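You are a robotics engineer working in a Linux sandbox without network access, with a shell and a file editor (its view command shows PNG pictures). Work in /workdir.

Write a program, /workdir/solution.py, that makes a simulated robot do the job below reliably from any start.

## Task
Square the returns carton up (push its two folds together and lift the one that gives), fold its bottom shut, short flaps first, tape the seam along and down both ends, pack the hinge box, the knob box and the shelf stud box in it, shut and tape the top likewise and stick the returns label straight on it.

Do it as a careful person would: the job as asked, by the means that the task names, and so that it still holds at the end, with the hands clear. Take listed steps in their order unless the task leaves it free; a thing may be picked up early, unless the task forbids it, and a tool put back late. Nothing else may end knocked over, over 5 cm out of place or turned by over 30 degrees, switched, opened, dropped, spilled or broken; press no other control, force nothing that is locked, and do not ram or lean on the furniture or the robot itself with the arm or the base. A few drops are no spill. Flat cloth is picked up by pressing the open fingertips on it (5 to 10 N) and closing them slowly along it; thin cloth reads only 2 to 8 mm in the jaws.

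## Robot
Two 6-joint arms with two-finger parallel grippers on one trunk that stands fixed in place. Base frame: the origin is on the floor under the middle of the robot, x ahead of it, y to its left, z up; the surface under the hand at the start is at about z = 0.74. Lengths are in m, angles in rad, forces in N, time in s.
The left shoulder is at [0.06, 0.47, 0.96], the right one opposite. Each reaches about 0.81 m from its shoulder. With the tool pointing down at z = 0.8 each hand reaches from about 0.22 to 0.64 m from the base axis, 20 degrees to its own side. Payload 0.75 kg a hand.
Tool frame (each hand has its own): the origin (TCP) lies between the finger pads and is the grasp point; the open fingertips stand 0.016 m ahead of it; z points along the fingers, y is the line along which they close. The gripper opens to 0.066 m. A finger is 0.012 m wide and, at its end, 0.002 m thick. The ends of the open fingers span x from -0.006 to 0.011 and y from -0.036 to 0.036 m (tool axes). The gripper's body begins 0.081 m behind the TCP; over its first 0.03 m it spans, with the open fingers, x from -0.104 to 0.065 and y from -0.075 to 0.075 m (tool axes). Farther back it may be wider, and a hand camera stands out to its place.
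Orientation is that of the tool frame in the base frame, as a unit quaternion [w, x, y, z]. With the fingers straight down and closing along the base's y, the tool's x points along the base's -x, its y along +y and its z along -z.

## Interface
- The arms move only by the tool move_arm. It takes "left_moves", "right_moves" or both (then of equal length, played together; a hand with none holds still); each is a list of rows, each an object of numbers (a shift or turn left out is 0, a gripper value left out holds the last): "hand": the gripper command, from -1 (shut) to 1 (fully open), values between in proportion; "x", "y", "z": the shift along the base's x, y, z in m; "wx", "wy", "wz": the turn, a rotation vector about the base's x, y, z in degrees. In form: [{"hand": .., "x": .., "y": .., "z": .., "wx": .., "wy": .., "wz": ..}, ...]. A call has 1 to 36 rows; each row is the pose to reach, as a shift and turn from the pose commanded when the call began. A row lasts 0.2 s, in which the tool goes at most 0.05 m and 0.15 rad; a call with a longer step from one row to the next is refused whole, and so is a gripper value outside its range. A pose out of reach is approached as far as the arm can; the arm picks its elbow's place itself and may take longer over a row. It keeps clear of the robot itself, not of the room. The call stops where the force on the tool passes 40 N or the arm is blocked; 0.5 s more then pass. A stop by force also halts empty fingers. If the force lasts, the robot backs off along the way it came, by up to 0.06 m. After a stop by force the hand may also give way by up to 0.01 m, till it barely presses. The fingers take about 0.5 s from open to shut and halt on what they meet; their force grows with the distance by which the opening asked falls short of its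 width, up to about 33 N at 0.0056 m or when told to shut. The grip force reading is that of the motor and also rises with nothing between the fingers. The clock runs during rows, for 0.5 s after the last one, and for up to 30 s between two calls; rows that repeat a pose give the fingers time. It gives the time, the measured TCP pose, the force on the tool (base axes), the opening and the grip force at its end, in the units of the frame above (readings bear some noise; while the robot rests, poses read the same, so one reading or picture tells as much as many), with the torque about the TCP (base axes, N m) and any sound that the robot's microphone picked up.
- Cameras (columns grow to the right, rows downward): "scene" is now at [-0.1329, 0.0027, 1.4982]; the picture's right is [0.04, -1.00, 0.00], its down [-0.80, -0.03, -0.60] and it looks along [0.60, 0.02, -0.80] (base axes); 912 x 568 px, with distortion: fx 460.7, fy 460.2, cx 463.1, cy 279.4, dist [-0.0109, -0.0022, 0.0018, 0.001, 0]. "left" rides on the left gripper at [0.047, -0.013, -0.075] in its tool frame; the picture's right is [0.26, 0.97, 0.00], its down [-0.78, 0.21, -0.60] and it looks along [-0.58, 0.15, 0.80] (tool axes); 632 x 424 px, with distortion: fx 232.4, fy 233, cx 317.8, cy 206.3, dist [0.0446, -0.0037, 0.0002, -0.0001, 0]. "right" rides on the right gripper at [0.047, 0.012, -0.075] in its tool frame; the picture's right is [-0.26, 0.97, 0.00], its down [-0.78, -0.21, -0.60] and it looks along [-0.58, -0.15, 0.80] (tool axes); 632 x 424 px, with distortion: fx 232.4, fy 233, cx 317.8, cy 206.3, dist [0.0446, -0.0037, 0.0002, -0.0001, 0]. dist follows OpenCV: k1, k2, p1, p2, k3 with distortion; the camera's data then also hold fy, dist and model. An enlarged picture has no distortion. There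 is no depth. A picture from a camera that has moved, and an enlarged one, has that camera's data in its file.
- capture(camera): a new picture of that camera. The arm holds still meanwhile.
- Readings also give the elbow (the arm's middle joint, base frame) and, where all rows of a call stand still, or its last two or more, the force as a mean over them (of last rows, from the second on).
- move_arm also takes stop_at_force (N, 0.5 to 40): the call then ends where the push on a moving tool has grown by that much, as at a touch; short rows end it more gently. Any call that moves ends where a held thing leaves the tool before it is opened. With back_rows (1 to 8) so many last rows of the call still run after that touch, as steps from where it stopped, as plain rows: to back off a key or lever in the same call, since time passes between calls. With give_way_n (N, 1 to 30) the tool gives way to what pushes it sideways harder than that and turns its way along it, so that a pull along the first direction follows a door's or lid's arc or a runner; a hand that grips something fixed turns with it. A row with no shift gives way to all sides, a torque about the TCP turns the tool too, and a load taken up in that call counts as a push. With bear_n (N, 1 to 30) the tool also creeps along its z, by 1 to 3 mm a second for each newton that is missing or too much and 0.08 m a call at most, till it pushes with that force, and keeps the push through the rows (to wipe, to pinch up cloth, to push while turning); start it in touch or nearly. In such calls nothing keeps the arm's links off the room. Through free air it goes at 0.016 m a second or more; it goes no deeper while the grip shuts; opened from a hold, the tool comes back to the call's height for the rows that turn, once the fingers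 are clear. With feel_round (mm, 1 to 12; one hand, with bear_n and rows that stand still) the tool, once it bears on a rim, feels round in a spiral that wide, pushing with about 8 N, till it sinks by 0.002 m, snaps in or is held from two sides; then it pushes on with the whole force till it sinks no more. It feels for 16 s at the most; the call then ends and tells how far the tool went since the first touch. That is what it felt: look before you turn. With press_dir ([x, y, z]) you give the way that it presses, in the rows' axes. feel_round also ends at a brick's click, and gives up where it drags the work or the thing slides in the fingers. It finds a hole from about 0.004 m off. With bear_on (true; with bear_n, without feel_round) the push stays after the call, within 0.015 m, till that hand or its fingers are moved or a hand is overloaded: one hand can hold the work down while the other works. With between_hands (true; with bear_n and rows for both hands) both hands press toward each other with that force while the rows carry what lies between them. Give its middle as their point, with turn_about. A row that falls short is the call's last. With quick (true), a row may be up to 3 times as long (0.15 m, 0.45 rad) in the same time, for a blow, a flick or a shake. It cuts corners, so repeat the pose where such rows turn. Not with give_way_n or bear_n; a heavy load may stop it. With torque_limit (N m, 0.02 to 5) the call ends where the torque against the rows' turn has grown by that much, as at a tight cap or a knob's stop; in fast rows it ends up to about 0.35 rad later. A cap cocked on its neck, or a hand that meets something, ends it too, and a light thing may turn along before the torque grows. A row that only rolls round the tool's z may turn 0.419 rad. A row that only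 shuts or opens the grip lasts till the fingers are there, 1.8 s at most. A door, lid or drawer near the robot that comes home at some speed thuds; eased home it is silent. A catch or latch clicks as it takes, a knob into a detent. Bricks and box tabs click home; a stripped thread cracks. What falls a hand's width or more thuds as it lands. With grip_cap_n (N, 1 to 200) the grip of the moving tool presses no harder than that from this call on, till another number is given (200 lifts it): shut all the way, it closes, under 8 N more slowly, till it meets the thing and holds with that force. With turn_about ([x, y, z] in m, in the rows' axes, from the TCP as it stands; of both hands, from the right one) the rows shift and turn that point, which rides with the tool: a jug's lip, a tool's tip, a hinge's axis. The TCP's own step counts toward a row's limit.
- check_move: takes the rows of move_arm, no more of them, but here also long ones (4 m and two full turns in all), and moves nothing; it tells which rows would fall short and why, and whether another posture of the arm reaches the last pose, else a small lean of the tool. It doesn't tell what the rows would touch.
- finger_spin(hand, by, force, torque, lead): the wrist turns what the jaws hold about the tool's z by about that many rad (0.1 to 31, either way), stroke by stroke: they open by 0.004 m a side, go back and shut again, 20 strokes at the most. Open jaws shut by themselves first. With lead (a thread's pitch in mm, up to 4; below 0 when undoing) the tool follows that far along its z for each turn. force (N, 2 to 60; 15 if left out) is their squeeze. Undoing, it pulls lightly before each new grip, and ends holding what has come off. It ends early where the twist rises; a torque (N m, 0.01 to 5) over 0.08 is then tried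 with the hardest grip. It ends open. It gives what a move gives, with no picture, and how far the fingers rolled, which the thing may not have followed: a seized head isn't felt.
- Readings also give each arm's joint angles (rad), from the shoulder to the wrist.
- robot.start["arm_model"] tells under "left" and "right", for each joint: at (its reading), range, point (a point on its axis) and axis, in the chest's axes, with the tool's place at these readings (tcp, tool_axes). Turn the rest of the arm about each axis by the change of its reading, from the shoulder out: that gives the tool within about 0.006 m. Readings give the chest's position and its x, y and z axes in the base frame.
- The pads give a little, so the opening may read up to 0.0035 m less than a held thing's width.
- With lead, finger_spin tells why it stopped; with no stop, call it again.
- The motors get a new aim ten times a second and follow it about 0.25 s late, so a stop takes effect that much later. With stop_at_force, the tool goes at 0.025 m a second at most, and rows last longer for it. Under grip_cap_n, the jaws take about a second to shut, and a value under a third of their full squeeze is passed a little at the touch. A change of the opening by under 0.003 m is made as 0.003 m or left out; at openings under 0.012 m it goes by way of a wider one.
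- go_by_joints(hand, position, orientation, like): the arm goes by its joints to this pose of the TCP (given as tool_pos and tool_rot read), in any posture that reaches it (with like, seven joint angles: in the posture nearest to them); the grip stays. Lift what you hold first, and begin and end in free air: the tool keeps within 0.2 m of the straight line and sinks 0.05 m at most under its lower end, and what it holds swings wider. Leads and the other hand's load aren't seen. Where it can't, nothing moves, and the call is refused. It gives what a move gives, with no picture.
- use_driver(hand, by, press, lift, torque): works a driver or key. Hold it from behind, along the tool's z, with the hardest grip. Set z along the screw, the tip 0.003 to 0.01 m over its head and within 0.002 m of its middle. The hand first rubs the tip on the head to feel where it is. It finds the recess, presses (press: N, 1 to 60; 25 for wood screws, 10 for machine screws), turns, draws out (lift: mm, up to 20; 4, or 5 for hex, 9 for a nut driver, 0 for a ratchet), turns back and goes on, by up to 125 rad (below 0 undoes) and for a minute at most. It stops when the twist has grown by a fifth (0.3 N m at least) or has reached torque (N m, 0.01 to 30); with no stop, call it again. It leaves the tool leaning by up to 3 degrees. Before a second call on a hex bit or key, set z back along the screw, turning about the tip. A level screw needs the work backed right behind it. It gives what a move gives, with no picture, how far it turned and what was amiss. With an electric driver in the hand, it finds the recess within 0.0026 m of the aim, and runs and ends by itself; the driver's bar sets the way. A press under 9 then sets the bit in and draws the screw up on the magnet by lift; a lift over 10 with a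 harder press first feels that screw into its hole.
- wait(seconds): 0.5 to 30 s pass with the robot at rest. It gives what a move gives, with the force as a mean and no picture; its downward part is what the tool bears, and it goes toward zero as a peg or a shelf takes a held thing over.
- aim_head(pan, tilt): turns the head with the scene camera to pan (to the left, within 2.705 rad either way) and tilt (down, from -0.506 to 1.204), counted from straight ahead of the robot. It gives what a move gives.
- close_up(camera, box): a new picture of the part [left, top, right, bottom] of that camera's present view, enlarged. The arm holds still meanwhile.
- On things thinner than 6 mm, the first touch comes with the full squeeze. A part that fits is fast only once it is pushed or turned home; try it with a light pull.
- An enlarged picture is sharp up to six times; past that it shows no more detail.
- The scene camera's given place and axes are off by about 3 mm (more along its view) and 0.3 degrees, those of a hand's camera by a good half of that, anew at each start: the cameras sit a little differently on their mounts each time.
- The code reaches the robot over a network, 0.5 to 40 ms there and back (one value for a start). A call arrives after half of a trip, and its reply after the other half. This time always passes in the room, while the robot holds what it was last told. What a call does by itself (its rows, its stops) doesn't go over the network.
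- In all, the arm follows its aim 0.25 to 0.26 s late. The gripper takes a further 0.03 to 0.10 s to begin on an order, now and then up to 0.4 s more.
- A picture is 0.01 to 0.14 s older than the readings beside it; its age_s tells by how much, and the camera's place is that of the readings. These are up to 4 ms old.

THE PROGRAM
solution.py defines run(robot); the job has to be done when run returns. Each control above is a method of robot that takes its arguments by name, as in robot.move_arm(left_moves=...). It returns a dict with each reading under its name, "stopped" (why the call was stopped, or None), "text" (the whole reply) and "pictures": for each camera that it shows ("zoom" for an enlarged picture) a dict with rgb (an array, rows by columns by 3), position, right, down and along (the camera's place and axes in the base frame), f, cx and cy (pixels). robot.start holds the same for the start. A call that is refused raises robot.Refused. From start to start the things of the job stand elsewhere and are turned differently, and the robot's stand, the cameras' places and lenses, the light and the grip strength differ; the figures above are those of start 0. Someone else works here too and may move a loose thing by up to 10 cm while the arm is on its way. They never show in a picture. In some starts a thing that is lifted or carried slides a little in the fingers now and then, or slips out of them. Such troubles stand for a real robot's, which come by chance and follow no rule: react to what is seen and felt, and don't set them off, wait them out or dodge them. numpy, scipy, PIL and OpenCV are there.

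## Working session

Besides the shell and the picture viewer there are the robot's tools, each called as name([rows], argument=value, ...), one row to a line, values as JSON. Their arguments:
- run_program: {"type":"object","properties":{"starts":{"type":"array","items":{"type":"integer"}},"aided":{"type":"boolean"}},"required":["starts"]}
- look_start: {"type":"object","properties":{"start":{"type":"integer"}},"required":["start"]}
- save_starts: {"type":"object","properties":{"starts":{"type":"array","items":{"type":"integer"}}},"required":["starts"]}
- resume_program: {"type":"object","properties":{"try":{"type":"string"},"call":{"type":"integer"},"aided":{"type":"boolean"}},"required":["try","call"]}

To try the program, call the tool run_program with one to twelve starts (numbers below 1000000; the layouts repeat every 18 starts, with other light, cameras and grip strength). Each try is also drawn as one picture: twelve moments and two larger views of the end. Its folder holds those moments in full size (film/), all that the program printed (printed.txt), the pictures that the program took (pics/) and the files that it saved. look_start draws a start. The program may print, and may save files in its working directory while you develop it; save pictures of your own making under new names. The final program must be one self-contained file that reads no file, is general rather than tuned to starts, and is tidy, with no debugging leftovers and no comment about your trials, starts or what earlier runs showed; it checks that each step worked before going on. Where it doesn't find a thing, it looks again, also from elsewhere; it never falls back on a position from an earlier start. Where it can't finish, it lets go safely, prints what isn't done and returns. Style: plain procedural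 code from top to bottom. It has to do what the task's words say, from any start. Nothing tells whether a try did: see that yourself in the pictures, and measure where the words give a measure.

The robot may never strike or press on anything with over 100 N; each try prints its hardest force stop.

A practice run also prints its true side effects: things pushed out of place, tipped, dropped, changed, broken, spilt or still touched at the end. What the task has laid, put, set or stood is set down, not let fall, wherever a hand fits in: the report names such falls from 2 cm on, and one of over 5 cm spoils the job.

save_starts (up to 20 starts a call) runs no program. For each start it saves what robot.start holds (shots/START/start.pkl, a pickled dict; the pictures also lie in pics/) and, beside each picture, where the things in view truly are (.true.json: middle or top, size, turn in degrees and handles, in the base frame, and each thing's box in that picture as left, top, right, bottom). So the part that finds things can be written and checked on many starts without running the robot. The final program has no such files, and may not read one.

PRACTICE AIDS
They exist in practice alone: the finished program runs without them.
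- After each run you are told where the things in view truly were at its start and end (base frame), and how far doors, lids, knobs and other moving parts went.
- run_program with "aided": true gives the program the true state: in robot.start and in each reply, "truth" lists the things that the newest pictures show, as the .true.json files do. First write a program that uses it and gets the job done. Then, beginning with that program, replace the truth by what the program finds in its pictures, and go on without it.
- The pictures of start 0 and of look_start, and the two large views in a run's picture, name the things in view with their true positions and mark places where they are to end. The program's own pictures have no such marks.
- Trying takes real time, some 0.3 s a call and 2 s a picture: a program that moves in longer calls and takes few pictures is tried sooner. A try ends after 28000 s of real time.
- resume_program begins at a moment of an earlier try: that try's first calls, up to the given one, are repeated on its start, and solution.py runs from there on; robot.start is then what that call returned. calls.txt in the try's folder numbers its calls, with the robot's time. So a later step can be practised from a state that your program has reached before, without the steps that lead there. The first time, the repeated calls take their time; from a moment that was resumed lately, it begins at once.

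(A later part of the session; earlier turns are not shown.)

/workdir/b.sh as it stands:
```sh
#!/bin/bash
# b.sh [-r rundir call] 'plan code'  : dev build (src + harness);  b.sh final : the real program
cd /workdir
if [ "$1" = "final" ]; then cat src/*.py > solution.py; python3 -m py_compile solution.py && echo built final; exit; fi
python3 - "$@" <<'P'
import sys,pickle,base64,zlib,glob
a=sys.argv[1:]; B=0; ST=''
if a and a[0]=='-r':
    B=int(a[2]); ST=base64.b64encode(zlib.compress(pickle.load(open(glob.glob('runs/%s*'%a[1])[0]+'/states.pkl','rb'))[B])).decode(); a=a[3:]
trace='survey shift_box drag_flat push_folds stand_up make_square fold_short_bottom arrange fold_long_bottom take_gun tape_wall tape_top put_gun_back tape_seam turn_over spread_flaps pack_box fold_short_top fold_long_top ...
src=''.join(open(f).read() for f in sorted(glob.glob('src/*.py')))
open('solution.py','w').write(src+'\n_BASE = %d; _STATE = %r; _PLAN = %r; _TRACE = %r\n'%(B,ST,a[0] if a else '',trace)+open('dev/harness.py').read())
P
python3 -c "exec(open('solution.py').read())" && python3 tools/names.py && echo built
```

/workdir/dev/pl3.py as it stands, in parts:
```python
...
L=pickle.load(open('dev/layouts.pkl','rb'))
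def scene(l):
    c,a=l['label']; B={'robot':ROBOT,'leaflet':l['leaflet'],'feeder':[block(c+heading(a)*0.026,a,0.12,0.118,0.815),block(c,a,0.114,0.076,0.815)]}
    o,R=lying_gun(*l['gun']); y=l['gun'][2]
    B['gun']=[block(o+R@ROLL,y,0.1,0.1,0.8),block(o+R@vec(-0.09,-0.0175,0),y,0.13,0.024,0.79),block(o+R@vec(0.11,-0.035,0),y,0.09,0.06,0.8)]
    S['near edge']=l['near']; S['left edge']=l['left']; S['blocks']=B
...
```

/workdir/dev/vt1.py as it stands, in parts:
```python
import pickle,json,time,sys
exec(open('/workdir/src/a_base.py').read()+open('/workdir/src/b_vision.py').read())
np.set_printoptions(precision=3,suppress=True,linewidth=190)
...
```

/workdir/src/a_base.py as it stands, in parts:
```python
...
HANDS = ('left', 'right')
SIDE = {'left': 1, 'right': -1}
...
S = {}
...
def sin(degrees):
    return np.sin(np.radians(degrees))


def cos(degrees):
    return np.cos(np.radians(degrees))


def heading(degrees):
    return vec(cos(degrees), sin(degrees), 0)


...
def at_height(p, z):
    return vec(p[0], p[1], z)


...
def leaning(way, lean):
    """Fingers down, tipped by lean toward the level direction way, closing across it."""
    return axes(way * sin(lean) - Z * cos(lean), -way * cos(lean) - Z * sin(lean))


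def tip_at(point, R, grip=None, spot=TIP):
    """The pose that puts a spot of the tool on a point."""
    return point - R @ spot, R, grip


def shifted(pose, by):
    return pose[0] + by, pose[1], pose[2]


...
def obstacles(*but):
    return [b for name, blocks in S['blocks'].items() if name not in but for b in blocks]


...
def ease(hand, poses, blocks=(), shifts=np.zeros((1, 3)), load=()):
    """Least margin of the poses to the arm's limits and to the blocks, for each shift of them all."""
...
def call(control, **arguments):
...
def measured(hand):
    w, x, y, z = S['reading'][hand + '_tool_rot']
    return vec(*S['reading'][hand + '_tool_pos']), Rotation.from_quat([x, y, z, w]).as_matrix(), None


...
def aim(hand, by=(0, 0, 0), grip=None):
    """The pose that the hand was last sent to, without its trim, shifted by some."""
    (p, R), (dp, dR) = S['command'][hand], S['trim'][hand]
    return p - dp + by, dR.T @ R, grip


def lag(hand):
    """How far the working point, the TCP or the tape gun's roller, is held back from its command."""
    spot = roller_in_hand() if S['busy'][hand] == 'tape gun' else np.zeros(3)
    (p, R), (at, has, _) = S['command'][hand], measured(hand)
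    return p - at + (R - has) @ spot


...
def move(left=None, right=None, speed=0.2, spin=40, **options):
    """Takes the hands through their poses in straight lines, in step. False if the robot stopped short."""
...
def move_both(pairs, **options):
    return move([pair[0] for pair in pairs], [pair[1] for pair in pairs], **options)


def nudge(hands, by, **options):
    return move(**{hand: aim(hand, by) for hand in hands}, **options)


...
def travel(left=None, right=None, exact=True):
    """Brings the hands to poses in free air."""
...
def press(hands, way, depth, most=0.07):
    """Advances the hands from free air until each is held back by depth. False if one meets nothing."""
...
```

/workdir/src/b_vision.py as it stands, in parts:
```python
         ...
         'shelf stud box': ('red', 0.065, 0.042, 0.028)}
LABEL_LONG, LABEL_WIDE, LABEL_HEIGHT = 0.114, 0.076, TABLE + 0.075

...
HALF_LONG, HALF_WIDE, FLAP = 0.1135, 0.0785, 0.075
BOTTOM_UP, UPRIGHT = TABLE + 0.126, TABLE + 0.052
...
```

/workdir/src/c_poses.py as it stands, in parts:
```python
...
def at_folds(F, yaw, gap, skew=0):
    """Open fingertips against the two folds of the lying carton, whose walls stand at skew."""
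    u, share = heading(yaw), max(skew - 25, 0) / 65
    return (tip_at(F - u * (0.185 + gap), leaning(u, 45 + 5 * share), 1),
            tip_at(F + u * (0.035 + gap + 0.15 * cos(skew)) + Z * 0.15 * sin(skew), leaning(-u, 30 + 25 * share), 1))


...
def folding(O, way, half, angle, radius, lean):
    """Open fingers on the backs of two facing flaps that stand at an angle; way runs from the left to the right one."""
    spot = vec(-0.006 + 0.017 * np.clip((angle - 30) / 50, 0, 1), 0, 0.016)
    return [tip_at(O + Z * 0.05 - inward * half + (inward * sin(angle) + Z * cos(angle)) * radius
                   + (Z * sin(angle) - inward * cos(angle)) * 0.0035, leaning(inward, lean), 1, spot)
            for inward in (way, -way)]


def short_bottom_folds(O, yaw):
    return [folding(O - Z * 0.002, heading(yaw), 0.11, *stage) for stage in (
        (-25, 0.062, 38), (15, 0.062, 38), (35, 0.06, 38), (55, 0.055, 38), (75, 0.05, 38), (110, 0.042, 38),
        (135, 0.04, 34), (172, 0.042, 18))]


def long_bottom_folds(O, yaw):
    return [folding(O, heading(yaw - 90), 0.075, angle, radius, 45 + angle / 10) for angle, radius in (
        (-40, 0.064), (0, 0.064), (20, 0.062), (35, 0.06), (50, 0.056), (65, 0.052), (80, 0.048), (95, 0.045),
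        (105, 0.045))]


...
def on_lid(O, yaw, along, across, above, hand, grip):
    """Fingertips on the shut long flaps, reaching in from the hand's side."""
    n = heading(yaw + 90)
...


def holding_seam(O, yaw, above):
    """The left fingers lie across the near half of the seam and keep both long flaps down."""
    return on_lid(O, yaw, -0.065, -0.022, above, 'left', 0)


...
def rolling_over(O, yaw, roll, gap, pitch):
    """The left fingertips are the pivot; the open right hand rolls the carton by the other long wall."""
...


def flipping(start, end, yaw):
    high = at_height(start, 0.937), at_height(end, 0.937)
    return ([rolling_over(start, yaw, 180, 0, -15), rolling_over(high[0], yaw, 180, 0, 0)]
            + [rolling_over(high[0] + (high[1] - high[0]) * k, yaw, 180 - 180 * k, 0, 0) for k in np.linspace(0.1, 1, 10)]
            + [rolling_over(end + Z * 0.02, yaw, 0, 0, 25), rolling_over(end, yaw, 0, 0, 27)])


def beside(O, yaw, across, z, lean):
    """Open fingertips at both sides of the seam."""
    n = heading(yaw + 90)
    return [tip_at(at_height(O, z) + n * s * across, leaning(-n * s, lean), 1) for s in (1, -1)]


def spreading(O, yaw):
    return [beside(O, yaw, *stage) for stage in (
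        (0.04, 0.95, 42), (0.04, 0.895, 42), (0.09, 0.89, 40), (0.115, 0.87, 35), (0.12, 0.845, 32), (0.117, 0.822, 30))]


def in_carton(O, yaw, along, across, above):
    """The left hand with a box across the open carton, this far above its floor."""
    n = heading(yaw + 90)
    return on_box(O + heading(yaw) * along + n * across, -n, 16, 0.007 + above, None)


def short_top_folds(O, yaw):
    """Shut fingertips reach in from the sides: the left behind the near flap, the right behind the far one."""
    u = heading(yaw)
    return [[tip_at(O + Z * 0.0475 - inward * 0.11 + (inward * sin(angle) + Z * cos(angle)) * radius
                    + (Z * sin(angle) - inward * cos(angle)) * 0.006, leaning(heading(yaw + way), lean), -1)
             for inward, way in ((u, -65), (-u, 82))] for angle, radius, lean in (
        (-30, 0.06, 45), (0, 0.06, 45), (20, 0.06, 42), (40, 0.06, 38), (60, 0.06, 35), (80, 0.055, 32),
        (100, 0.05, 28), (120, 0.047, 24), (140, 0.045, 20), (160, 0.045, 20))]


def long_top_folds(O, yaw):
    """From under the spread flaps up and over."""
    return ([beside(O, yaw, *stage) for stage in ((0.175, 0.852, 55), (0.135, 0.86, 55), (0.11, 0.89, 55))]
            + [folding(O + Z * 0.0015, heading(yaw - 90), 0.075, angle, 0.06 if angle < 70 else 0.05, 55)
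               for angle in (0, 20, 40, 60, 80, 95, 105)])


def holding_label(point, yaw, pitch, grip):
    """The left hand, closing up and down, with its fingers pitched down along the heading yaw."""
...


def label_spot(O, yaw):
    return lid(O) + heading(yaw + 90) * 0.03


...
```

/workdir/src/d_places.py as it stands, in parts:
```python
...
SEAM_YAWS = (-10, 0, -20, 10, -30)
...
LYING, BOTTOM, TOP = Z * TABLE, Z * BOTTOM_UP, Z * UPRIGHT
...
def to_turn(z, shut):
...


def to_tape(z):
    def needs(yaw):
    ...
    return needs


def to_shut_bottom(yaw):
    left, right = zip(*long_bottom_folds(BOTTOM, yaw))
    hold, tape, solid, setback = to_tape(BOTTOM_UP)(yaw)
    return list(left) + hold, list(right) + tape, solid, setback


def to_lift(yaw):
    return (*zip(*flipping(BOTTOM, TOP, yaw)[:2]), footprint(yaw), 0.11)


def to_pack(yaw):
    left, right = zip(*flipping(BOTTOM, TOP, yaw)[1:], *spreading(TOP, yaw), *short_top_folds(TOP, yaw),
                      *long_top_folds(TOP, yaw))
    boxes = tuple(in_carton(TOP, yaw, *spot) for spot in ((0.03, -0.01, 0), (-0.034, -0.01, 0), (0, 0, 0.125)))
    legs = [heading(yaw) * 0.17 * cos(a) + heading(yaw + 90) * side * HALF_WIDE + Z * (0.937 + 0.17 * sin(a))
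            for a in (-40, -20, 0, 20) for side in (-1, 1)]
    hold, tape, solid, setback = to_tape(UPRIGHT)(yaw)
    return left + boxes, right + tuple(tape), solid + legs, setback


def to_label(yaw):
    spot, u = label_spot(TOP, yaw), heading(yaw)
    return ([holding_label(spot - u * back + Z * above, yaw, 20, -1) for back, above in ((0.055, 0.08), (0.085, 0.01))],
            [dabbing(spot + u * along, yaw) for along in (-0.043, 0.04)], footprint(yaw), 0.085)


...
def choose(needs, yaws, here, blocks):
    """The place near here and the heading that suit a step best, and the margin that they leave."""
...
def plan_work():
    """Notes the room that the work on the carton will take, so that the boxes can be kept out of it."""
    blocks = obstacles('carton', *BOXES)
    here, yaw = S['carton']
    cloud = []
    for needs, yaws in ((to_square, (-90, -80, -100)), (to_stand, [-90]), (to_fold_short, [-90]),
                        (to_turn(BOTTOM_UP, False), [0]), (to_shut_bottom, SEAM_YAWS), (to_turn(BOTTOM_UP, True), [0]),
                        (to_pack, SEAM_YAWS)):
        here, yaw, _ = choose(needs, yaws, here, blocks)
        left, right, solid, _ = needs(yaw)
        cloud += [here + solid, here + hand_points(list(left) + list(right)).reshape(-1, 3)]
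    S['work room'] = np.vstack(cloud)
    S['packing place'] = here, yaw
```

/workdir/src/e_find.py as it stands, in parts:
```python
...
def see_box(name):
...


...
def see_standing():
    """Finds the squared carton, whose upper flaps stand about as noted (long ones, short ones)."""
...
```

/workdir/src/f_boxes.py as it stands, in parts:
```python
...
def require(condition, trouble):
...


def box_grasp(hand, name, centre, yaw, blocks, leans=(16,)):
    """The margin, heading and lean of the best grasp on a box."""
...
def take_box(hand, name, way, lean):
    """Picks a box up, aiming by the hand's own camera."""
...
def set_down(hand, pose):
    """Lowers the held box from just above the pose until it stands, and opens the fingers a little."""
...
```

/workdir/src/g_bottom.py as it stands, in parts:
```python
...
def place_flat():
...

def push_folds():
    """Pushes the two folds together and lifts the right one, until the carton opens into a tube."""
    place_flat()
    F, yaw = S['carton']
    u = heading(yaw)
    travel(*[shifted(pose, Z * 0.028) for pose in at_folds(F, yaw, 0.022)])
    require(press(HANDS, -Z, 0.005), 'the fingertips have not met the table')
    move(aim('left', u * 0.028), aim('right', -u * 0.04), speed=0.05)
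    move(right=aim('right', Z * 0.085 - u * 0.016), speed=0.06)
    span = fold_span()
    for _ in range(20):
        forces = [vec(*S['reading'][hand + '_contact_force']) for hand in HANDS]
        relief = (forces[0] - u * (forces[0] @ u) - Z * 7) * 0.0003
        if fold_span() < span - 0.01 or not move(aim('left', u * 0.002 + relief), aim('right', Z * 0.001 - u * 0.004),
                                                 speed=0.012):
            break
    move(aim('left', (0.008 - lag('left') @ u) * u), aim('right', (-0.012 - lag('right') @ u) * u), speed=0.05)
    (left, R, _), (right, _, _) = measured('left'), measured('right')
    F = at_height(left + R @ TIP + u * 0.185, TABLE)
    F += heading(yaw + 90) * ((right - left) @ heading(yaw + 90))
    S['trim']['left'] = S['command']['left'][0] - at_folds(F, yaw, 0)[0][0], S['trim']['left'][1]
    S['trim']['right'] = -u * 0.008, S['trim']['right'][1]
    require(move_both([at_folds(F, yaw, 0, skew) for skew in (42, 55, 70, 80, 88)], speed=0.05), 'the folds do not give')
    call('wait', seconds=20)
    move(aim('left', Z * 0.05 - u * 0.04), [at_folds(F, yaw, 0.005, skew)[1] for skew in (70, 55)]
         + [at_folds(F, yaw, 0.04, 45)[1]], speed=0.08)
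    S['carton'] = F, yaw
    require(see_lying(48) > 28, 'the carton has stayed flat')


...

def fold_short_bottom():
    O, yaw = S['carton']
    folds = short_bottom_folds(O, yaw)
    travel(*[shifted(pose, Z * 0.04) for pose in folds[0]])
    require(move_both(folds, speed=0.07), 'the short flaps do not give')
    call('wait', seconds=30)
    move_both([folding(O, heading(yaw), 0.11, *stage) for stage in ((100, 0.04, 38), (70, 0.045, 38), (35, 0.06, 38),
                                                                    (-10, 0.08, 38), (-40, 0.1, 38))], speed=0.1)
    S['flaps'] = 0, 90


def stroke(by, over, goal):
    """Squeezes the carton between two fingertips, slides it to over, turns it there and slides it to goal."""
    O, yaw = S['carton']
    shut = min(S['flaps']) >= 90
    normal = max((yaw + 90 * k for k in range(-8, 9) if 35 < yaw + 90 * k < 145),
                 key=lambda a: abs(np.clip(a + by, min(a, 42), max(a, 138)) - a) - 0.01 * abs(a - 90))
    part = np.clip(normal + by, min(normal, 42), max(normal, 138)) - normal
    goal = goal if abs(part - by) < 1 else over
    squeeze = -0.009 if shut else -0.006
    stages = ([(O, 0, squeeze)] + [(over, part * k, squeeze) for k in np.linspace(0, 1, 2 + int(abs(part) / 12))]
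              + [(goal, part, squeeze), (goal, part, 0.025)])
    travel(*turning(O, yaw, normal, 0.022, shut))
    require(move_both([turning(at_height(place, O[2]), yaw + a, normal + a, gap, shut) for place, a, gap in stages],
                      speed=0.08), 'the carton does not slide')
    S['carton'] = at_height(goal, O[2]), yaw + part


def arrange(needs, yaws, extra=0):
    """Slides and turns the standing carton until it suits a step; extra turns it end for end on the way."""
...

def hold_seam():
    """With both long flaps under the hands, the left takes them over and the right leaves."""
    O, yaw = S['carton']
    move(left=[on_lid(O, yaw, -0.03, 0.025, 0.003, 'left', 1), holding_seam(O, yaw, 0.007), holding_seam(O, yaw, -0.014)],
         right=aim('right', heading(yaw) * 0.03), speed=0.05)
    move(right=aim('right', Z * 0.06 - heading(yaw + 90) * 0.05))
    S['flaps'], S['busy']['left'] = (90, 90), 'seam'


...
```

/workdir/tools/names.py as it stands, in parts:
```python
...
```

View /workdir/start0/pics/000_scene.png

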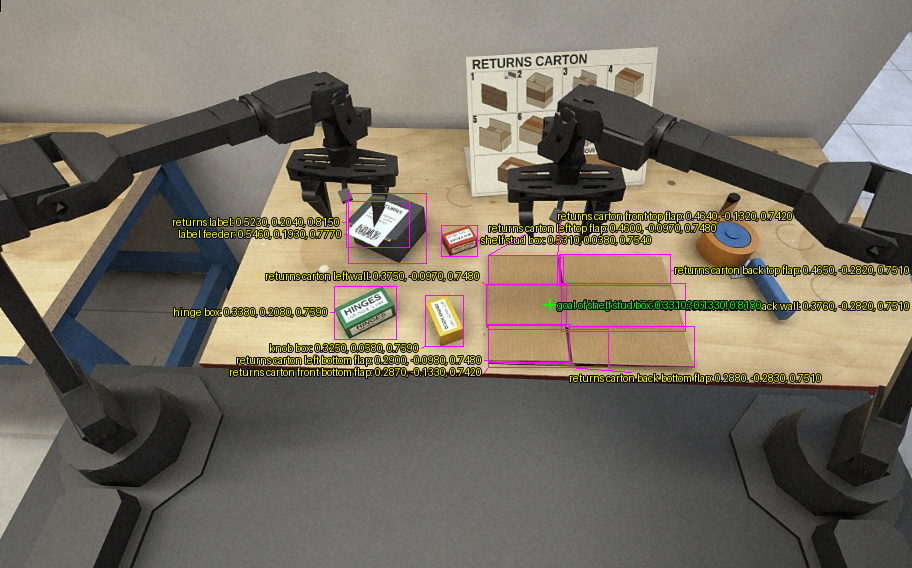

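```bash
cd /workdir && for f in x1 e31 e33 e35 e36 e37 e40 e42; do echo "### $f"; cat dev/$f.py; done
```

```text
### x1
def trial(ll, rl, lift=0.085):
    F, yaw = see_flat(); u = heading(yaw)
    travel(tip_at(F - u * 0.207 + Z * 0.028, leaning(u, ll), 1), tip_at(F + u * 0.207 + Z * 0.028, leaning(-u, rl), 1))
    press(HANDS, -Z, 0.005)
    move(aim('left', u * 0.028), aim('right', -u * 0.04), speed=0.05); hands(cs()[-8:])
    look_close(F - u * 0.185, 0.06); look('left'); look_close(F + u * 0.185, 0.06); look('right')
    move(right=aim('right', Z * lift - u * 0.016), speed=0.06); peek(0.3); look('left'); look('right'); peek(0.3); hands(cs()[-8:])
    span = fold_span()
    for _ in range(14):
        forces = [vec(*S['reading'][hand + '_contact_force']) for hand in HANDS]
        relief = (forces[0] - u * (forces[0] @ u) - Z * 7) * 0.0003
        if fold_span() < span - 0.01 or not move(aim('left', u * 0.002 + relief), aim('right', Z * 0.001 - u * 0.004), speed=0.012): break
        hands(cs()[-8:])
### e31
def run(robot):
    init(robot); look_truth(); learn_grip()
    O,u,n,t,T=carton(); top=O[2]+0.054; C=A(O[0],O[1],top); far=C+u*0.1135; h=u
    move(right=[gun(far+A(0.04,-0.15,0.06),80,h),gun(far+u*0.04+Z*0.02,86,h),gun(far+u*0.035-Z*0.04,86,h)]); look_truth(); learn_grip(); rp('pre')
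    for a,b in ((0.012,0.04),(0.0,0.04),(-0.010,0.04),(-0.018,0.04),(-0.018,0.02),(-0.018,0.005),(-0.018,-0.005)):
        move(right=gun(far+u*a-Z*b,86-a*150,h),v=0.03); rp('far')
    move(right=[gun(far+u*0.03,88,h),gun(far+u*0.08+A(0,-0.08,-0.06),90,h)]); snap('right')
### e33
def flip_pair(Cg,u,rho,gap,beta):
    n=np.cross(Z,u); m=Z*np.cos(np.radians(rho))+u*np.sin(np.radians(rho))
    return tip(Cg+n*(0.0785+gap),ori(rot(Z,10)@-n,62),-1),tip(Cg-n*(0.0785+gap),side_hand(n,m,beta),1,A(0.002,0,0.016))
def run(robot):
    init(robot); S['r']=robot.aim_head(pan=-0.05,tilt=0.9); look_truth()
    O,u,n,t,T=carton(); Cg=A(O[0],O[1],0.866)
    L,R=flip_pair(Cg,u,180,0.03,-15)
    move(left=rel('left',Z*0.05),right=[(A(0.5,-0.24,0.98),ori(Y,45))])
    move(left=[(L[0]+Z*0.08,L[1],-1)],right=[flip_pair(Cg+Z*0.06,u,r,0.08,b)[1] for r,b in ((0,30),(60,10),(120,0),(180,-15))],w=0.74)
    reach(left=L,right=R); brief('beside')
    both([flip_pair(Cg,u,180,-0.014,-15)],v=0.04); brief('squeeze'); cs()
    both([flip_pair(Cg+Z*0.065,u,180,-0.014,0)],v=0.08); brief('lift'); cs()
    for r0 in (180,120,60):
        both([flip_pair(Cg+Z*0.07,u,r,-0.014,0) for r in np.linspace(r0-10,r0-60,6)],w=0.5); brief('roll'); cs()
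    both([flip_pair(A(O[0],O[1],0.81),u,0,-0.014,25)],v=0.08); cs()
    both([flip_pair(A(O[0],O[1],0.79),u,0,-0.014,27)],v=0.04); brief('down'); cs()
    both([flip_pair(A(O[0],O[1],0.80),u,0,0.03,27)],v=0.06); cs()
    both([flip_pair(A(O[0],O[1],0.96),u,0,0.05,40)]); cs(); zoom(O,0.3,pic=snap())
### e35
def short_top(O,u,ang,r,lean):
    a=np.radians(ang); n=np.cross(Z,u); out=[]
    for s,d in ((-1,rot(Z,25)@-n),(1,rot(Z,-8)@n)):
        H=O+Z*0.0475+u*s*0.11; e=-u*s
        P=H+r*(e*np.sin(a)+Z*np.cos(a))+0.006*(-e*np.cos(a)+Z*np.sin(a))
        out.append(tip(P,ori(d,lean),-1))
    return out
def long_pair(O,n,off,z,lean):
    return tip(A(O[0],O[1],z)+n*off,ori(-n,lean),1),tip(A(O[0],O[1],z)-n*off,ori(n,lean),1)
def run(robot):
    init(robot); look_truth(); O,u,n=upright()
    L,R=short_top(O,u,-22,0.06,45)
    reach((L[0]+Z*0.045,)+L[1:],(R[0]+Z*0.045,)+R[1:]); both([short_top(O,u,-22,0.06,45)],v=0.1); cs()
    both([short_top(O,u,a,0.06,45-a/6) for a in (0,20,40,60)],v=0.08); cs()
    both([short_top(O,u,a,r,l) for a,r,l in ((80,0.055,32),(100,0.05,28),(120,0.047,24),(140,0.045,20),(160,0.045,20))],v=0.06); cs(); wait(20); cs()
    both([short_top(O,u,a,r,l) for a,r,l in ((120,0.047,24),(80,0.055,32),(20,0.12,35))]); cs('free'); O,u,n=upright()
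    both([long_pair(O,n,0.17,0.97,55)]); reach(*long_pair(O,n,0.17,0.855,55)); cs()
    both([long_pair(O,n,*a) for a in ((0.135,0.86,55),(0.11,0.89,55))],v=0.08); cs()
    both([flap_pair(O,-n,0.075,a,0.06,55,top=0.0515) for a in (0,20,40,60)],v=0.08); cs()
    both([flap_pair(O,-n,0.075,a,0.058,55,top=0.0515) for a in (80,95)],v=0.05); cs(); zoom(O,0.3,pic=snap())
### e36
def short_top(O,u,ang,r,lean):
    a=np.radians(ang); n=np.cross(Z,u); out=[]
    for s,d in ((-1,rot(Z,25)@-n),(1,rot(Z,-8)@n)):
        H=O+Z*0.0475+u*s*0.11; e=-u*s
        P=H+r*(e*np.sin(a)+Z*np.cos(a))+0.006*(-e*np.cos(a)+Z*np.sin(a))
        out.append(tip(P,ori(d,lean),-1))
    return out
def long_pair(O,n,off,z,lean):
    return tip(A(O[0],O[1],z)+n*off,ori(-n,lean),1),tip(A(O[0],O[1],z)-n*off,ori(n,lean),1)
def run(robot):
    init(robot); look_truth(); O,u,n=upright(); C=A(O[0],O[1],0); E=A(0.002,0,0.016)
    move(left=long_pair(O,n,0.17,0.97,55)[0],right=tip(C-n*0.04+Z*0.92,ori(n,35),1,E))
    reach(left=long_pair(O,n,0.17,0.855,55)[0],right=tip(C-n*0.04+Z*0.88,ori(n,35),1,E)); cs()
    move(right=rel('right',-Z*0.058),v=0.06); cs('wedge')
    move(left=[long_pair(O,n,*a)[0] for a in ((0.135,0.86,55),(0.11,0.89,55))],v=0.08); cs()
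    F=lambda a,r=0.06: flap_pair(O,-n,0.075,a,r,55,top=0.0515)
    move(left=[F(a)[0] for a in (0,20,40,60)],v=0.06); cs()
    move(left=[F(a,0.05)[0] for a in (80,95,105)],v=0.05); cs('left down')
    move(right=[rel('right',Z*0.09-n*0.01),long_pair(O,n,0.17,0.93,55)[1],long_pair(O,n,0.17,0.855,55)[1]]); cs()
    move(right=[long_pair(O,n,*a)[1] for a in ((0.135,0.86,55),(0.11,0.89,55))]+[F(a)[1] for a in (0,20,40,60)]+[F(a,0.05)[1] for a in (80,95,105)],v=0.07); cs('right down')
    top=O[2]+0.055; C=A(O[0],O[1],top); E=A(0.011,0,0.016); d=-n
    move(left=[tip(C-d*0.03+Z*0.004,ori(d,60),1,E),tip(C+d*0.014-u*0.045+Z*0.004,ori(d,66),0,E),tip(C+d*0.014-u*0.045-Z*0.016,ori(d,66),0,E)],v=0.05); cs('press')
    move(right=rel('right',A(0,-0.05,0.06))); cs('alone'); zoom(C,0.25,pic=snap())
### e37
def run(robot):
    init(robot); look_truth(); O,u,n=upright(); top=O[2]+0.055; C=A(O[0],O[1],top); E=A(0.011,0,0.016); d=-n
    move(left=[tip(C-d*0.025+Z*0.002,ori(d,58),1,E),tip(C+d*0.014-u*0.045+Z*0.006,ori(d,58),0,E),tip(C+d*0.014-u*0.045-Z*0.014,ori(d,58),0,E)],v=0.05); cs('press')
    move(right=rel('right',A(0,-0.05,0.06))); cs('alone'); zoom(C,0.25,pic=snap())
    move(right=(A(0.3,-0.35,1.05),DOWN,1)); zoom(A(0.53,0.2,0.81),0.2,pic=snap())
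    for t in S['cap'].get('truth',[]):
        if 'label' in t['name']: print(t)
### e40
def run(robot):
    init(robot); look_truth()
    b=truth('returns label'); d=hd(b['yaw']+90); E=A(*b['centre'])-d*0.057; R=pinch_rot(d,25,1)
    move(left=[(E-d*0.06+Z*0.16,ori(d,30),0.4),(E-d*0.06+Z*0.09,R)]); reach(left=tip(E-d*0.02+Z*0.006,R,0.4)); lb('pre'); snap('left'); zoom(E,0.15,pic=snap())
    move(left=rel('left',d*0.036-Z*0.008),v=0.05); lb('in'); snap('left'); zoom(E,0.15,pic=snap())
    move(left=[(None,None,-1)]*4,grip_cap_n=200); lb('shut'); snap('left'); zoom(E,0.15,pic=snap())
    move(left=rel('left',-d*0.02+Z*0.03),v=0.04); lb('lift')
    move(left=rel('left',-d*0.03+Z*0.07),v=0.06); lb('lift'); snap('left'); zoom(E+Z*0.08,0.2,pic=snap())
### e42
def run(robot):
    init(robot); look_truth(); O,u,n=upright(); top=O[2]+0.055; C=A(O[0],O[1],top)+n*0.03
    R=pinch_rot(u,20,1); P=C-u*0.055; Rr=ori(n,30); E=A(0.011,0,0.016)
    move(left=[(A(0.40,0.15,0.95),R),(P+Z*0.085,R)],right=[(A(0.45,-0.3,0.98),ori(hd(50),20)),tip(C+u*0.04-n*0.12+Z*0.08,Rr,-1,E)],v=0.15); look_truth(); lb('over'); b=truth('returns label')
    e=(C-u*0.006-A(*b['centre']))*A(1,1,0); R=rot(Z,np.degrees(np.arctan2(u[1],u[0]))-90-b['yaw'])@R
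    move(left=(S['cmd']['left'][0]+e,R)); move(left=rel('left',-Z*0.074),v=0.05); lb('down')
    reach(right=[tip(C+u*0.04+Z*0.05,Rr,-1,E),tip(C+u*0.04+Z*0.025,Rr,-1,E)]); move(right=rel('right',-Z*0.04),v=0.05); lb('press'); brief()
    move(left=[(None,None,-0.6)]*3); lb('open'); zoom(C,0.2,pic=snap())
    for k in range(3): move(left=(S['cmd']['left'][0]-u*0.014+Z*0.003,rot(n,5)@S['cmd']['left'][1]),v=0.04); lb('back')
    zoom(C,0.2,pic=snap())
    move(left=rel('left',Z*0.06),v=0.06); lb('up'); move(left=rel('left',n*0.2)); move(right=rel('right',Z*0.04)); lb('free'); zoom(C,0.2,pic=snap())
    for s in (0.02,0,-0.02,-0.043):
        reach(right=tip(C+u*s+Z*0.025,Rr,-1,E),n=1); move(right=rel('right',-Z*0.04),v=0.06); move(right=rel('right',Z*0.04)); lb('dab')
    move(right=rel('right',Z*0.04-n*0.1)); zoom(C,0.2,pic=snap()); cs()
```

```bash
cd /workdir && cat o.sh p.sh; cat dev/pl3.py; ls runs | tail -12; df -h . | tail -1
```

```text
#!/bin/bash
# o.sh [n] : printed.txt of the newest run(s)
cd /workdir; r=$(ls runs | tail -1 | cut -d_ -f1); for d in runs/${1:-$r}_*; do echo "== $d"; grep -vE "${SKIP:-^$}" $d/printed.txt | cut -c1-${W:-190} | tail -${N:-70}; done
#!/bin/bash
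# p.sh cols width [first last] [rundir] : montage of the program's pictures of the newest run
cd /workdir; d=${5:-$(tools/last.sh)}
f=$(ls $d/pics/*.png | grep -v '/000_' | grep -E "${PAT:-.}" | sed -n "${3:-1},${4:-99}p")
python3 tools/mont.py m.png $1 $2 $f
import pickle,time,sys
exec(''.join(open('/workdir/src/'+f).read() for f in ('a_base.py','b_vision.py','c_poses.py','d_places.py'))+open('dev/why.py').read())
np.set_printoptions(precision=3,suppress=True,linewidth=190)
ROBOT=[block((-0.1, 0), 0, 0.57, 1.4, 0.83)] + [block(shoulder(hand), 0, 0.14, 0.14, 1.0) for hand in HANDS]
L=pickle.load(open('dev/layouts.pkl','rb'))
def scene(l):
    c,a=l['label']; B={'robot':ROBOT,'leaflet':l['leaflet'],'feeder':[block(c+heading(a)*0.026,a,0.12,0.118,0.815),block(c,a,0.114,0.076,0.815)]}
    o,R=lying_gun(*l['gun']); y=l['gun'][2]
    B['gun']=[block(o+R@ROLL,y,0.1,0.1,0.8),block(o+R@vec(-0.09,-0.0175,0),y,0.13,0.024,0.79),block(o+R@vec(0.11,-0.035,0),y,0.09,0.06,0.8)]
    S['near edge']=l['near']; S['left edge']=l['left']; S['blocks']=B
if __name__=='__main__':
  for k in map(int,sys.argv[1:]) if sys.argv[1:] else range(18):
    l=L[k]; scene(l); here=vec(*l['flat'][:2],0); s='%2d'%k; t0=time.time()
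    for n,needs,yaws in (('sq',to_square,(-90,-80,-100)),('st',to_stand,[-90]),('sh',to_fold_short,[-90]),('tO',to_turn(BOTTOM_UP,False),[0]),('B',to_shut_bottom,SEAM_YAWS),('tB',to_turn(BOTTOM_UP,True),[0]),('P',to_pack,SEAM_YAWS),('tU',to_turn(UPRIGHT,True),[0]),('T',to_tape(UPRIGHT),SEAM_YAWS),('L',to_label,SEAM_YAWS)):
        here,yaw,m=choose(needs,yaws,here,obstacles()); s+=' %s %2.0f,%3.0f,%d:%2.0f'%(n,here[0]*100,here[1]*100,yaw,m*1000)
    print(s,'%.1fs'%(time.time()-t0))
069_start26
070_start0
071_start0
072_start0
073_start0
074_start0
075_start0
076_start0
077_start0
078_start0
079_start0
080_start0
/dev/vda        252G  2.5G   79G   4% /
```

```bash
cd /workdir && python3 - <<'P'
import re
p='src/c_poses.py'; s=open(p).read()
s=s.replace("""        (-25, 0.062, 38), (15, 0.062, 38), (35, 0.06, 38), (55, 0.055, 38), (75, 0.05, 38), (110, 0.042, 38),
        (135, 0.04, 34), (172, 0.042, 18))]


def long_bottom_folds(O, yaw):
    return [folding(O, heading(yaw - 90), 0.075, angle, radius, 45 + angle / 10) for angle, radius in (
        (-40, 0.064), (0, 0.064), (20, 0.062), (35, 0.06), (50, 0.056), (65, 0.052), (80, 0.048), (95, 0.045),
        (105, 0.045))]
""","""        (-25, 0.062, 38), (15, 0.062, 38), (35, 0.06, 38), (55, 0.055, 38), (75, 0.05, 38), (110, 0.042, 38),
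        (138, 0.04, 32))]
""")
s=s.replace('''def beside(O, yaw, across, z, lean):
    """Open fingertips at both sides of the seam."""
    n = heading(yaw + 90)
    return [tip_at(at_height(O, z) + n * s * across, leaning(-n * s, lean), 1) for s in (1, -1)]
''','''def beside(O, yaw, across, above, lean):
    """Open fingertips at both sides of the seam."""
    n = heading(yaw + 90)
    return [tip_at(O + Z * above + n * s * across, leaning(-n * s, lean), 1) for s in (1, -1)]
''')
s=s.replace("(0.04, 0.95, 42), (0.04, 0.895, 42), (0.09, 0.89, 40), (0.115, 0.87, 35), (0.12, 0.845, 32), (0.117, 0.822, 30))]",
"(0.04, 0.15, 45), (0.04, 0.103, 42), (0.09, 0.098, 40), (0.115, 0.078, 35), (0.12, 0.053, 32), (0.117, 0.03, 30))]")
s=s.replace("def short_top_folds","def short_folds").replace("def long_top_folds","def long_folds").replace("short_bottom_folds","first_folds")
s=s.replace("((0.175, 0.852, 55), (0.135, 0.86, 55), (0.11, 0.89, 55))","((0.175, 0.06, 55), (0.135, 0.068, 55), (0.11, 0.098, 55))")
s=s.replace('''def label_spot(O, yaw):''','''def at_feeder(label, along, above, pitch, swerve):
    """Half open fingertips, one over the other, this far in from the label's free end."""
    centre, yaw = label
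    R = holding_label(centre, yaw + swerve, pitch, None)[1]
    return tip_at(centre + heading(yaw) * (along - LABEL_LONG / 2) + Z * above, R, 0.4)


def label_spot(O, yaw):''')
open(p,'w').write(s)
p='src/d_places.py'; s=open(p).read()
s=s.replace("short_bottom_folds","first_folds")
a=s.index("def to_shut_bottom"); b=s.index("def to_lift")
s=s[:a]+'''def to_shut(z):
    def needs(yaw):
        left, right = zip(*spreading(Z * z, yaw), *short_folds(Z * z, yaw), *long_folds(Z * z, yaw))
        hold, tape, solid, setback = to_tape(z)(yaw)
        return list(left) + hold, list(right) + tape, solid, setback
    return needs


'''+s[b:]
a=s.index("def to_pack"); b=s.index("def to_label")
s=s[:a]+'''def to_pack(yaw):
    left, right = zip(*flipping(BOTTOM, TOP, yaw)[1:])
    boxes = [in_carton(TOP, yaw, along, above) for _, along, above in PACKING] + [in_carton(TOP, yaw, 0, 0.125)]
    legs = [heading(yaw) * 0.17 * cos(a) + heading(yaw + 90) * side * HALF_WIDE + Z * (0.937 + 0.17 * sin(a))
            for a in (-40, -20, 0, 20) for side in (-1, 1)]
    shut_left, shut_right, solid, setback = to_shut(UPRIGHT)(yaw)
    return list(left) + boxes + shut_left, list(right) + shut_right, solid + legs, setback


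'''+s[b:]
s=s.replace("(to_shut_bottom, SEAM_YAWS), (to_turn(BOTTOM_UP, True), [0]),\n                        (to_pack, SEAM_YAWS)):","(to_shut(BOTTOM_UP), SEAM_YAWS),\n                        (to_turn(BOTTOM_UP, True), [0]), (to_pack, SEAM_YAWS)):")
open(p,'w').write(s)
p='src/c_poses.py'; s=open(p).read()
s=s.replace('''def in_carton(O, yaw, along, across, above):''','''def in_carton(O, yaw, along, above):''').replace("heading(yaw) * along + n * across, -n, 16, 0.007 + above, None)","heading(yaw) * along - n * 0.01, -n, 16, 0.007 + above, None)")
open(p,'w').write(s)
p='src/b_vision.py'; s=open(p).read()
s=s.replace('''LABEL_LONG, LABEL_WIDE''','''# Where each goes in the carton, along its seam and over its floor, so that the short flaps can swing past them.
PACKING = (('hinge box', 0.028, 0), ('knob box', -0.034, 0), ('shelf stud box', 0.003, 0.038))
LABEL_LONG, LABEL_WIDE''',1)
open(p,'w').write(s)
P
sed -i 's/to_shut_bottom/to_shut(BOTTOM_UP)/' dev/pl3.py; python3 dev/pl3.py; cat dev/why.py
```

```text
 0 sq 37,-21,-90:33 st 36,-21,-90:27 sh 35, -9,-90:25 tO 39, -6,0:28 B 39, -6,-10:31 tB 39, -6,0:40 P 36, -4,10:22 tU 36, -4,0:27 T 36, -4,-10:40 L 42, -4,-10:29 3.2s
 1 sq 39,-19,-90:26 st 39,-19,-90:29 sh 35, -9,-90:25 tO 39, -6,0:28 B 39, -6,-10:31 tB 39, -6,0:40 P 35, -5,10:19 tU 36, -5,0:26 T 36, -5,-10:39 L 42, -5,-10:29 3.1s
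 2 sq 41, -9,-90:25 st 41, -9,-90:25 sh 42, -5,-90:25 tO 44, -1,0:27 B 44, -5,-10:27 tB 44, -4,0:28 P 42,  3,-20:20 tU 42,  3,0:39 T 42,  3,-10:29 L 42,  2,-10:27 3.0s
 3 sq 35, -3,-80: 8 st 35, -3,-90:28 sh 35, -3,-90:25 tO 38, -3,0:25 B 38, -3,-10:27 tB 38, -3,0:40 P 36, -4,10:22 tU 36, -4,0:27 T 36, -4,-10:33 L 42, -4,-10:29 2.9s
 4 sq 39,-19,-90:33 st 40,-18,-90:25 sh 41, -6,-90:25 tO 43, -3,0:29 B 43, -3,-10:28 tB 43, -3,0:30 P 42,  3,-20:20 tU 42,  3,0:40 T 42,  3,-10:29 L 42,  2,-10:27 2.9s
 5 sq 43,-19,-90:26 st 41,-18,-90:26 sh 41, -6,-90:25 tO 43, -3,0:29 B 43, -3,-10:28 tB 43, -3,0:30 P 41,  2,-20:18 tU 41,  2,0:29 T 41,  2,-10:40 L 42,  2,-10:27 4.8s
 6 sq 36, -3,-90:25 st 36, -4,-90:29 sh 37, -4,-90:30 tO 38, -4,0:25 B 38, -4,-10:25 tB 38, -4,0:25 P 36, -4,10:22 tU 36, -4,0:27 T 36, -4,-10:35 L 42, -4,-10:29 3.3s
 7 sq 47,-21,-90:27 st 45,-15,-90:25 sh 46, -2,-90:30 tO 46,  0,0:12 B 46, -6,-10:12 tB 47,  0,0:21 P 43,  3,-20:15 tU 44,  3,0:25 T 44,  0,-10:25 L 44,  0,-10:25 3.4s
 8 sq 39,-21,-90:40 st 38,-20,-90:26 sh 37, -8,-90:26 tO 39, -6,0:28 B 39, -6,-10:31 tB 39, -6,0:40 P 36, -4,10:22 tU 36, -4,0:27 T 36, -4,-10:40 L 42, -4,-10:29 3.2s
 9 sq 36,-30,-100: 9 st 34,-22,-90:25 sh 35, -9,-90:25 tO 36, -8,0:-7 B 35, -5,10: 8 tB 36,-11,0:20 P 31, -6,0:-4 tU 34,-10,0:17 T 32, -8,-10: 5 L 40, -7,-10: 9 2.9s
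10 sq 36,-20,-80:20 st 36,-20,-90:35 sh 35, -9,-90:25 tO 40, -8,0:21 B 40, -8,-10:36 tB 40, -9,0:31 P 35, -5,10:19 tU 36, -8,0:25 T 36, -8,-10:40 L 42, -8,-10:29 2.7s
11 sq 39,-20,-90:28 st 38,-20,-90:26 sh 37, -8,-90:26 tO 39, -6,0:28 B 39, -6,-10:31 tB 39, -6,0:40 P 36, -4,10:22 tU 36, -4,0:27 T 36, -4,-10:40 L 42, -4,-10:29 2.9s
12 sq 46,-27,-80:26 st 41,-18,-90:26 sh 41, -6,-90:25 tO 42, -9,0:10 B 42, -9,-10:20 tB 42, -9,0:14 P 38,  0,-20: 9 tU 40,-10,0:28 T 40,-10,-10:30 L 42,-10,-10:29 2.8s
13 sq 36,-18,-80:20 st 36,-18,-90:40 sh 35, -9,-90:25 tO 40, -8,0:21 B 40, -8,-10:32 tB 40, -9,0:31 P 35, -5,10:19 tU 36, -8,0:25 T 36, -8,-10:40 L 42, -8,-10:29 3.0s
14 sq 36,-14,-80:20 st 36,-14,-90:40 sh 35, -9,-90:25 tO 39, -6,0:28 B 39, -6,-10:31 tB 39, -6,0:40 P 36, -4,10:20 tU 36, -4,0:27 T 36, -4,-10:40 L 42, -4,-10:29 2.8s
15 sq 45, -9,-90:26 st 43,-11,-90:28 sh 41, -6,-90:25 tO 42, -5,0:25 B 42, -5,-10:25 tB 42, -5,0:25 P 42,  3,-20:20 tU 42,  3,0:40 T 42,  3,-10:29 L 42,  2,-10:27 2.7s
16 sq 33, -7,-90:20 st 35, -7,-90:30 sh 36, -7,-90:30 tO 39, -6,0:28 B 39, -6,-10:31 tB 39, -6,0:32 P 36, -4,10:22 tU 36, -4,0:27 T 36, -4,-10:40 L 42, -4,-10:29 2.6s
17 sq 40,-23,-90:26 st 41,-18,-90:26 sh 42, -5,-90:29 tO 43, -3,0:25 B 43, -3,-10:25 tB 43, -3,0:25 P 42,  3,-20:20 tU 42,  3,0:40 T 42,  3,-10:29 L 42,  2,-10:27 3.3s
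def why(hand,poses,blocks=(),load=()):
    P=np.array([p[0] for p in poses]); q,reach=joints(hand,P,np.array([p[1] for p in poses]))
    m=np.array([UPPER+FORE-0.003-reach,reach-0.2,0.15*(3-np.abs(q[:,3])),0.15*(3-np.abs(q[:,5])),0.15*(2.17-q[:,4]),0.15*(q[:,4]-0.15),0.15*(1.21+BEND-q[:,1])])
    N=['far','near','q4','q6','q5hi','q5lo','q2']; pts=hand_points(poses,load)
    for i in range(len(poses)):
        j=m[:,i].argmin(); d=[distance(pts[i],[b]) for b in blocks]; k=int(np.argmin([x.min() for x in d])) if d else 0
        print(hand,i,N[j],'%.0f'%(m[j,i]*1000),('block %d pt %d %.0f'%(k,d[k].argmin(),d[k].min()*1000)) if d else '')
```

```bash
cd /workdir && cat > dev/pl5.py <<'P'
exec(open('/workdir/dev/pl3.py').read().split("if __name__")[0])
for k in range(18):
    l=L[k]; scene(l); s='%2d %s %.0f '%(k,l['label'][0][:2],l['label'][1])
    for pitch,sw in ((25,0),(35,0),(25,-20),(25,20),(45,0)):
        way=[at_feeder(l['label'],a,z,pitch,sw) for a,z in ((-0.02,0.006),(0.016,-0.002),(-0.03,0.1))]
        s+=' %d/%d:%3.0f'%(pitch,sw,ease('left',way,obstacles('feeder'))[0]*1000)
    print(s)
P
python3 dev/pl5.py; grep -n "def pinch_rot" -A4 dev/clib.py dev/lib0.py | head; cat runs/064_start0/*.txt | grep -i -E "label|tape" | head -12 | cut -c1-260
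```

```text
 0 [0.523 0.204] -27  25/0: -4 35/0:  1 25/-20: 40 25/20: 40 45/0: -5
 1 [0.401 0.241] 26  25/0:  7 35/0:  6 25/-20:  3 25/20: 27 45/0: 25
 2 [0.602 0.258] 24  25/0: 40 35/0: 40 25/-20: 40 25/20: 40 45/0: 40
 3 [0.451 0.263] 15  25/0: 31 35/0: 40 25/-20: 35 25/20: 38 45/0: 40
 4 [0.605 0.189] -16  25/0: 40 35/0: 21 25/-20: 21 25/20: 40 45/0:  8
 5 [0.585 0.174] -7  25/0: 40 35/0: 40 25/-20:  3 25/20: 40 45/0: 37
 6 [0.557 0.31 ] -5  25/0: 40 35/0: 36 25/-20:  5 25/20: 40 45/0: 22
 7 [0.66  0.116] 24  25/0: -9 35/0: -6 25/-20: 33 25/20:-61 45/0:-16
 8 [0.574 0.117] -1  25/0: 40 35/0: 40 25/-20: 40 25/20: 40 45/0: 40
 9 [0.365 0.119] 36  25/0:-14 35/0: -1 25/-20:-26 25/20:  8 45/0:  7
10 [0.47  0.125] 0  25/0: 40 35/0: 40 25/-20: 40 25/20: 40 45/0: 40
11 [0.587 0.115] 11  25/0: 40 35/0: 40 25/-20: 40 25/20: 15 45/0: 40
12 [0.578 0.049] 10  25/0: 27 35/0: 33 25/-20: 40 25/20:-35 45/0: 35
13 [0.47  0.125] 0  25/0: 40 35/0: 40 25/-20: 40 25/20: 40 45/0: 40
14 [0.47  0.175] 0  25/0: 40 35/0: 40 25/-20: 40 25/20: 40 45/0: 40
15 [0.54  0.332] 10  25/0: 40 35/0: 40 25/-20: 22 25/20: 40 45/0: 40
16 [0.535 0.127] -8  25/0: 40 35/0: 40 25/-20: 37 25/20: 40 45/0: 40
17 [0.635 0.173] 2  25/0: 40 35/0: 40 25/-20: 40 25/20: 40 45/0: 40
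dev/clib.py:52:def pinch_rot(d,p,sg):
dev/clib.py-53-    p=np.radians(p); return frame(d*np.cos(p)-Z*np.sin(p),sg*(d*np.sin(p)+Z*np.cos(p)))
dev/clib.py-54-def lb(tag=''):
dev/clib.py-55-    b=truth('returns label'); r=S['r']
dev/clib.py-56-    print(tag,'#%d'%callno(),b and (b['centre'],b['yaw'],b['tilt'],b['foot_top_z']),np.round(pose('left')[0],3),r['left_contact_force'],r['left_opening'],r.get('sound',''))
```

```bash
cd /workdir && python3 - <<'P'
p='src/g_bottom.py'; s=open(p).read()
a=s.index("def push_folds"); b=s.index("    move(right=aim('right', Z * 0.085")
s=s[:a]+'''def close_in(u):
    """From a touch on the table, the fingertips skim it until the folds hold them back; pressed down they would stick."""
    floor = {hand: measured(hand)[0][2] for hand in HANDS}
    nudge(HANDS, Z * 0.005)
    for _ in range(24):
        steps = {}
        for hand in HANDS:
            inward, height = u * SIDE[hand], measured(hand)[0][2] - floor[hand]
            push = lag(hand) @ inward
            if push < 0.013 or height < 0.0005:
                steps[hand] = aim(hand, inward * 0.004 * (push < 0.013) + Z * (0.0018 - height))
        if not steps:
            return
        move(**steps, speed=0.03)


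def push_folds():
    """Pushes the two folds together and lifts the right one, until the carton opens into a tube."""
    place_flat()
    F, yaw = S['carton']
    u = heading(yaw)
    travel(*[shifted(pose, Z * 0.028) for pose in at_folds(F, yaw, 0.016)])
    require(press(HANDS, -Z, 0.005), 'the fingertips have not met the table')
    close_in(u)
'''+s[b:]
a=s.index("def fold_short_bottom")
s=s[:a]+'''def lay_short_flaps():
    """Lays the short bottom flaps down with open fingers, which keep the loose tube square meanwhile."""
    O, yaw = S['carton']
    folds = first_folds(O, yaw)
    travel(*[shifted(pose, Z * 0.04) for pose in folds[0]])
    require(move_both(folds, speed=0.07), 'the short flaps do not give')
    call('wait', seconds=10)
    move_both([folding(O, heading(yaw), 0.11, *stage) for stage in ((100, 0.04, 38), (70, 0.045, 38), (35, 0.06, 38),
                                                                    (-10, 0.08, 38), (-40, 0.1, 38))], speed=0.1)
    S['flaps'] = 0, 80


# ------------------------------------------------------ turning and shutting

'''+s[s.index("def stroke"):s.index("def hold_seam")]+'''def spread_flaps():
    """Bends the long flaps outward, so that the hands can reach into the carton from its sides."""
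    O, yaw = S['carton']
    spreads = spreading(O, yaw)
    travel(*spreads[0])
    require(move_both(spreads[1:], speed=0.08), 'the long flaps do not spread')
    call('wait', seconds=2)
    move_both([beside(O, yaw, 0.13, 0.07, 35), beside(O, yaw, 0.15, 0.14, 40)], speed=0.12)
    S['flaps'] = -62, S['flaps'][1]


def fold_short():
    """Bends the short flaps far in and holds them, so that they spring back no higher than level."""
    O, yaw = see_standing()
    folds = short_folds(O, yaw)[0 if S['flaps'][1] < 45 else 4:]
    travel(*[shifted(pose, Z * 0.045) for pose in folds[0]])
    require(move_both(folds, speed=0.07), 'the short flaps do not give')
    call('wait', seconds=20)
    move_both([folds[-3], folds[-5], [shifted(pose, Z * 0.05) for pose in folds[-6]]], speed=0.1)
    S['flaps'] = S['flaps'][0], 90


def hold_seam():
    """With both long flaps under the hands, the left takes them over and the right leaves."""
    O, yaw = S['carton']
    move(left=[on_lid(O, yaw, -0.03, 0.025, 0.003, 'left', 1), holding_seam(O, yaw, 0.007), holding_seam(O, yaw, -0.014)],
         right=aim('right', heading(yaw) * 0.03), speed=0.05)
    move(right=aim('right', Z * 0.06 - heading(yaw + 90) * 0.05))
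    S['flaps'], S['busy']['left'] = (90, 90), 'seam'


def fold_long():
    O, yaw = see_standing()
    folds = long_folds(O, yaw)
    travel(*folds[0])
    move_both(folds[1:7], speed=0.08)
    require(max(lag(hand) @ heading(yaw - 90 * SIDE[hand]) for hand in HANDS) < 0.016, 'the long flaps jam')
    require(move_both(folds[7:], speed=0.06), 'the long flaps jam')
    hold_seam()
    see_standing()
'''
open(p,'w').write(s)
P
cat > src/j_pack.py <<'E'


# ---------------------------------------------------------------- packing

def turn_over():
    """Lifts the carton between the hands, rolls it upright and sets it down where it is to be packed."""
    goal, goal_yaw, _ = choose(to_pack, SEAM_YAWS, S['carton'][0], obstacles('carton'))
    O, yaw = arrange(to_lift, [goal_yaw])
    goal = goal + TOP
    travel(*rolling_over(O, yaw, 180, 0.03, -15))
    require(move_both([rolling_over(O, yaw, 180, -0.014, -15)], speed=0.04), 'the hands have caught on the carton')
    way = flipping(O, goal, yaw, -0.014)
    require(move_both(way[1:-1], speed=0.08, spin=29) and move_both(way[-1:], speed=0.04), 'the carton has caught on something')
    move_both([rolling_over(goal + Z * 0.008, yaw, 0, 0.03, 27), rolling_over(goal + Z * 0.16, yaw, 0, 0.05, 40)], speed=0.08)
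    S['carton'], S['flaps'] = (goal, yaw), (0, 0)


def pack_box(name, along, above):
    centre, yaw = see_box(name)
    _, way, lean = box_grasp('left', name, centre, yaw, obstacles(name))
    take_box('left', name, way, lean)
    O, yaw = S['carton']
    travel(left=in_carton(O, yaw, 0, 0.125))
    move(left=[in_carton(O, yaw, 0, 0.05 + above / 2), in_carton(O, yaw, along, 0.05 + above / 2)], speed=0.08)
    set_down('left', in_carton(O, yaw, along, above))
    move(left=[in_carton(O, yaw, along, 0.06), in_carton(O, yaw, 0, 0.13)], speed=0.12)
E
python3 - <<'P'
p='/workdir/src/c_poses.py'; s=open(p).read()
a=s.index("def flipping"); b=s.index("def beside")
s=s[:a]+'''def flipping(start, end, yaw, gap=0):
    high = at_height(start, 0.937), at_height(end, 0.937)
    stages = ([(start, 180, -15)] + [(high[0] + (high[1] - high[0]) * k, 180 - 180 * k, 0) for k in np.linspace(0, 1, 13)]
              + [(end + Z * 0.02, 0, 25), (end, 0, 27)])
    return [rolling_over(O, yaw, roll, gap, pitch) for O, roll, pitch in stages]


'''+s[b:]
open(p,'w').write(s)
P
sed -i "s/^trace=.*/trace='survey shift_box drag_flat push_folds stand_up make_square lay_short_flaps arrange fold_short fold_long take_gun tape_wall tape_top put_gun_back tape_seam turn_over spread_flaps pack_box take_label stick_label'/" b.sh
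./b.sh -r 078 147 'lay_short_flaps(); arrange(to_shut(BOTTOM_UP), SEAM_YAWS); spread_flaps(); fold_short(); V["verbose"]=2; fold_long(); V["verbose"]=0; peek()'
```

```text
built
```

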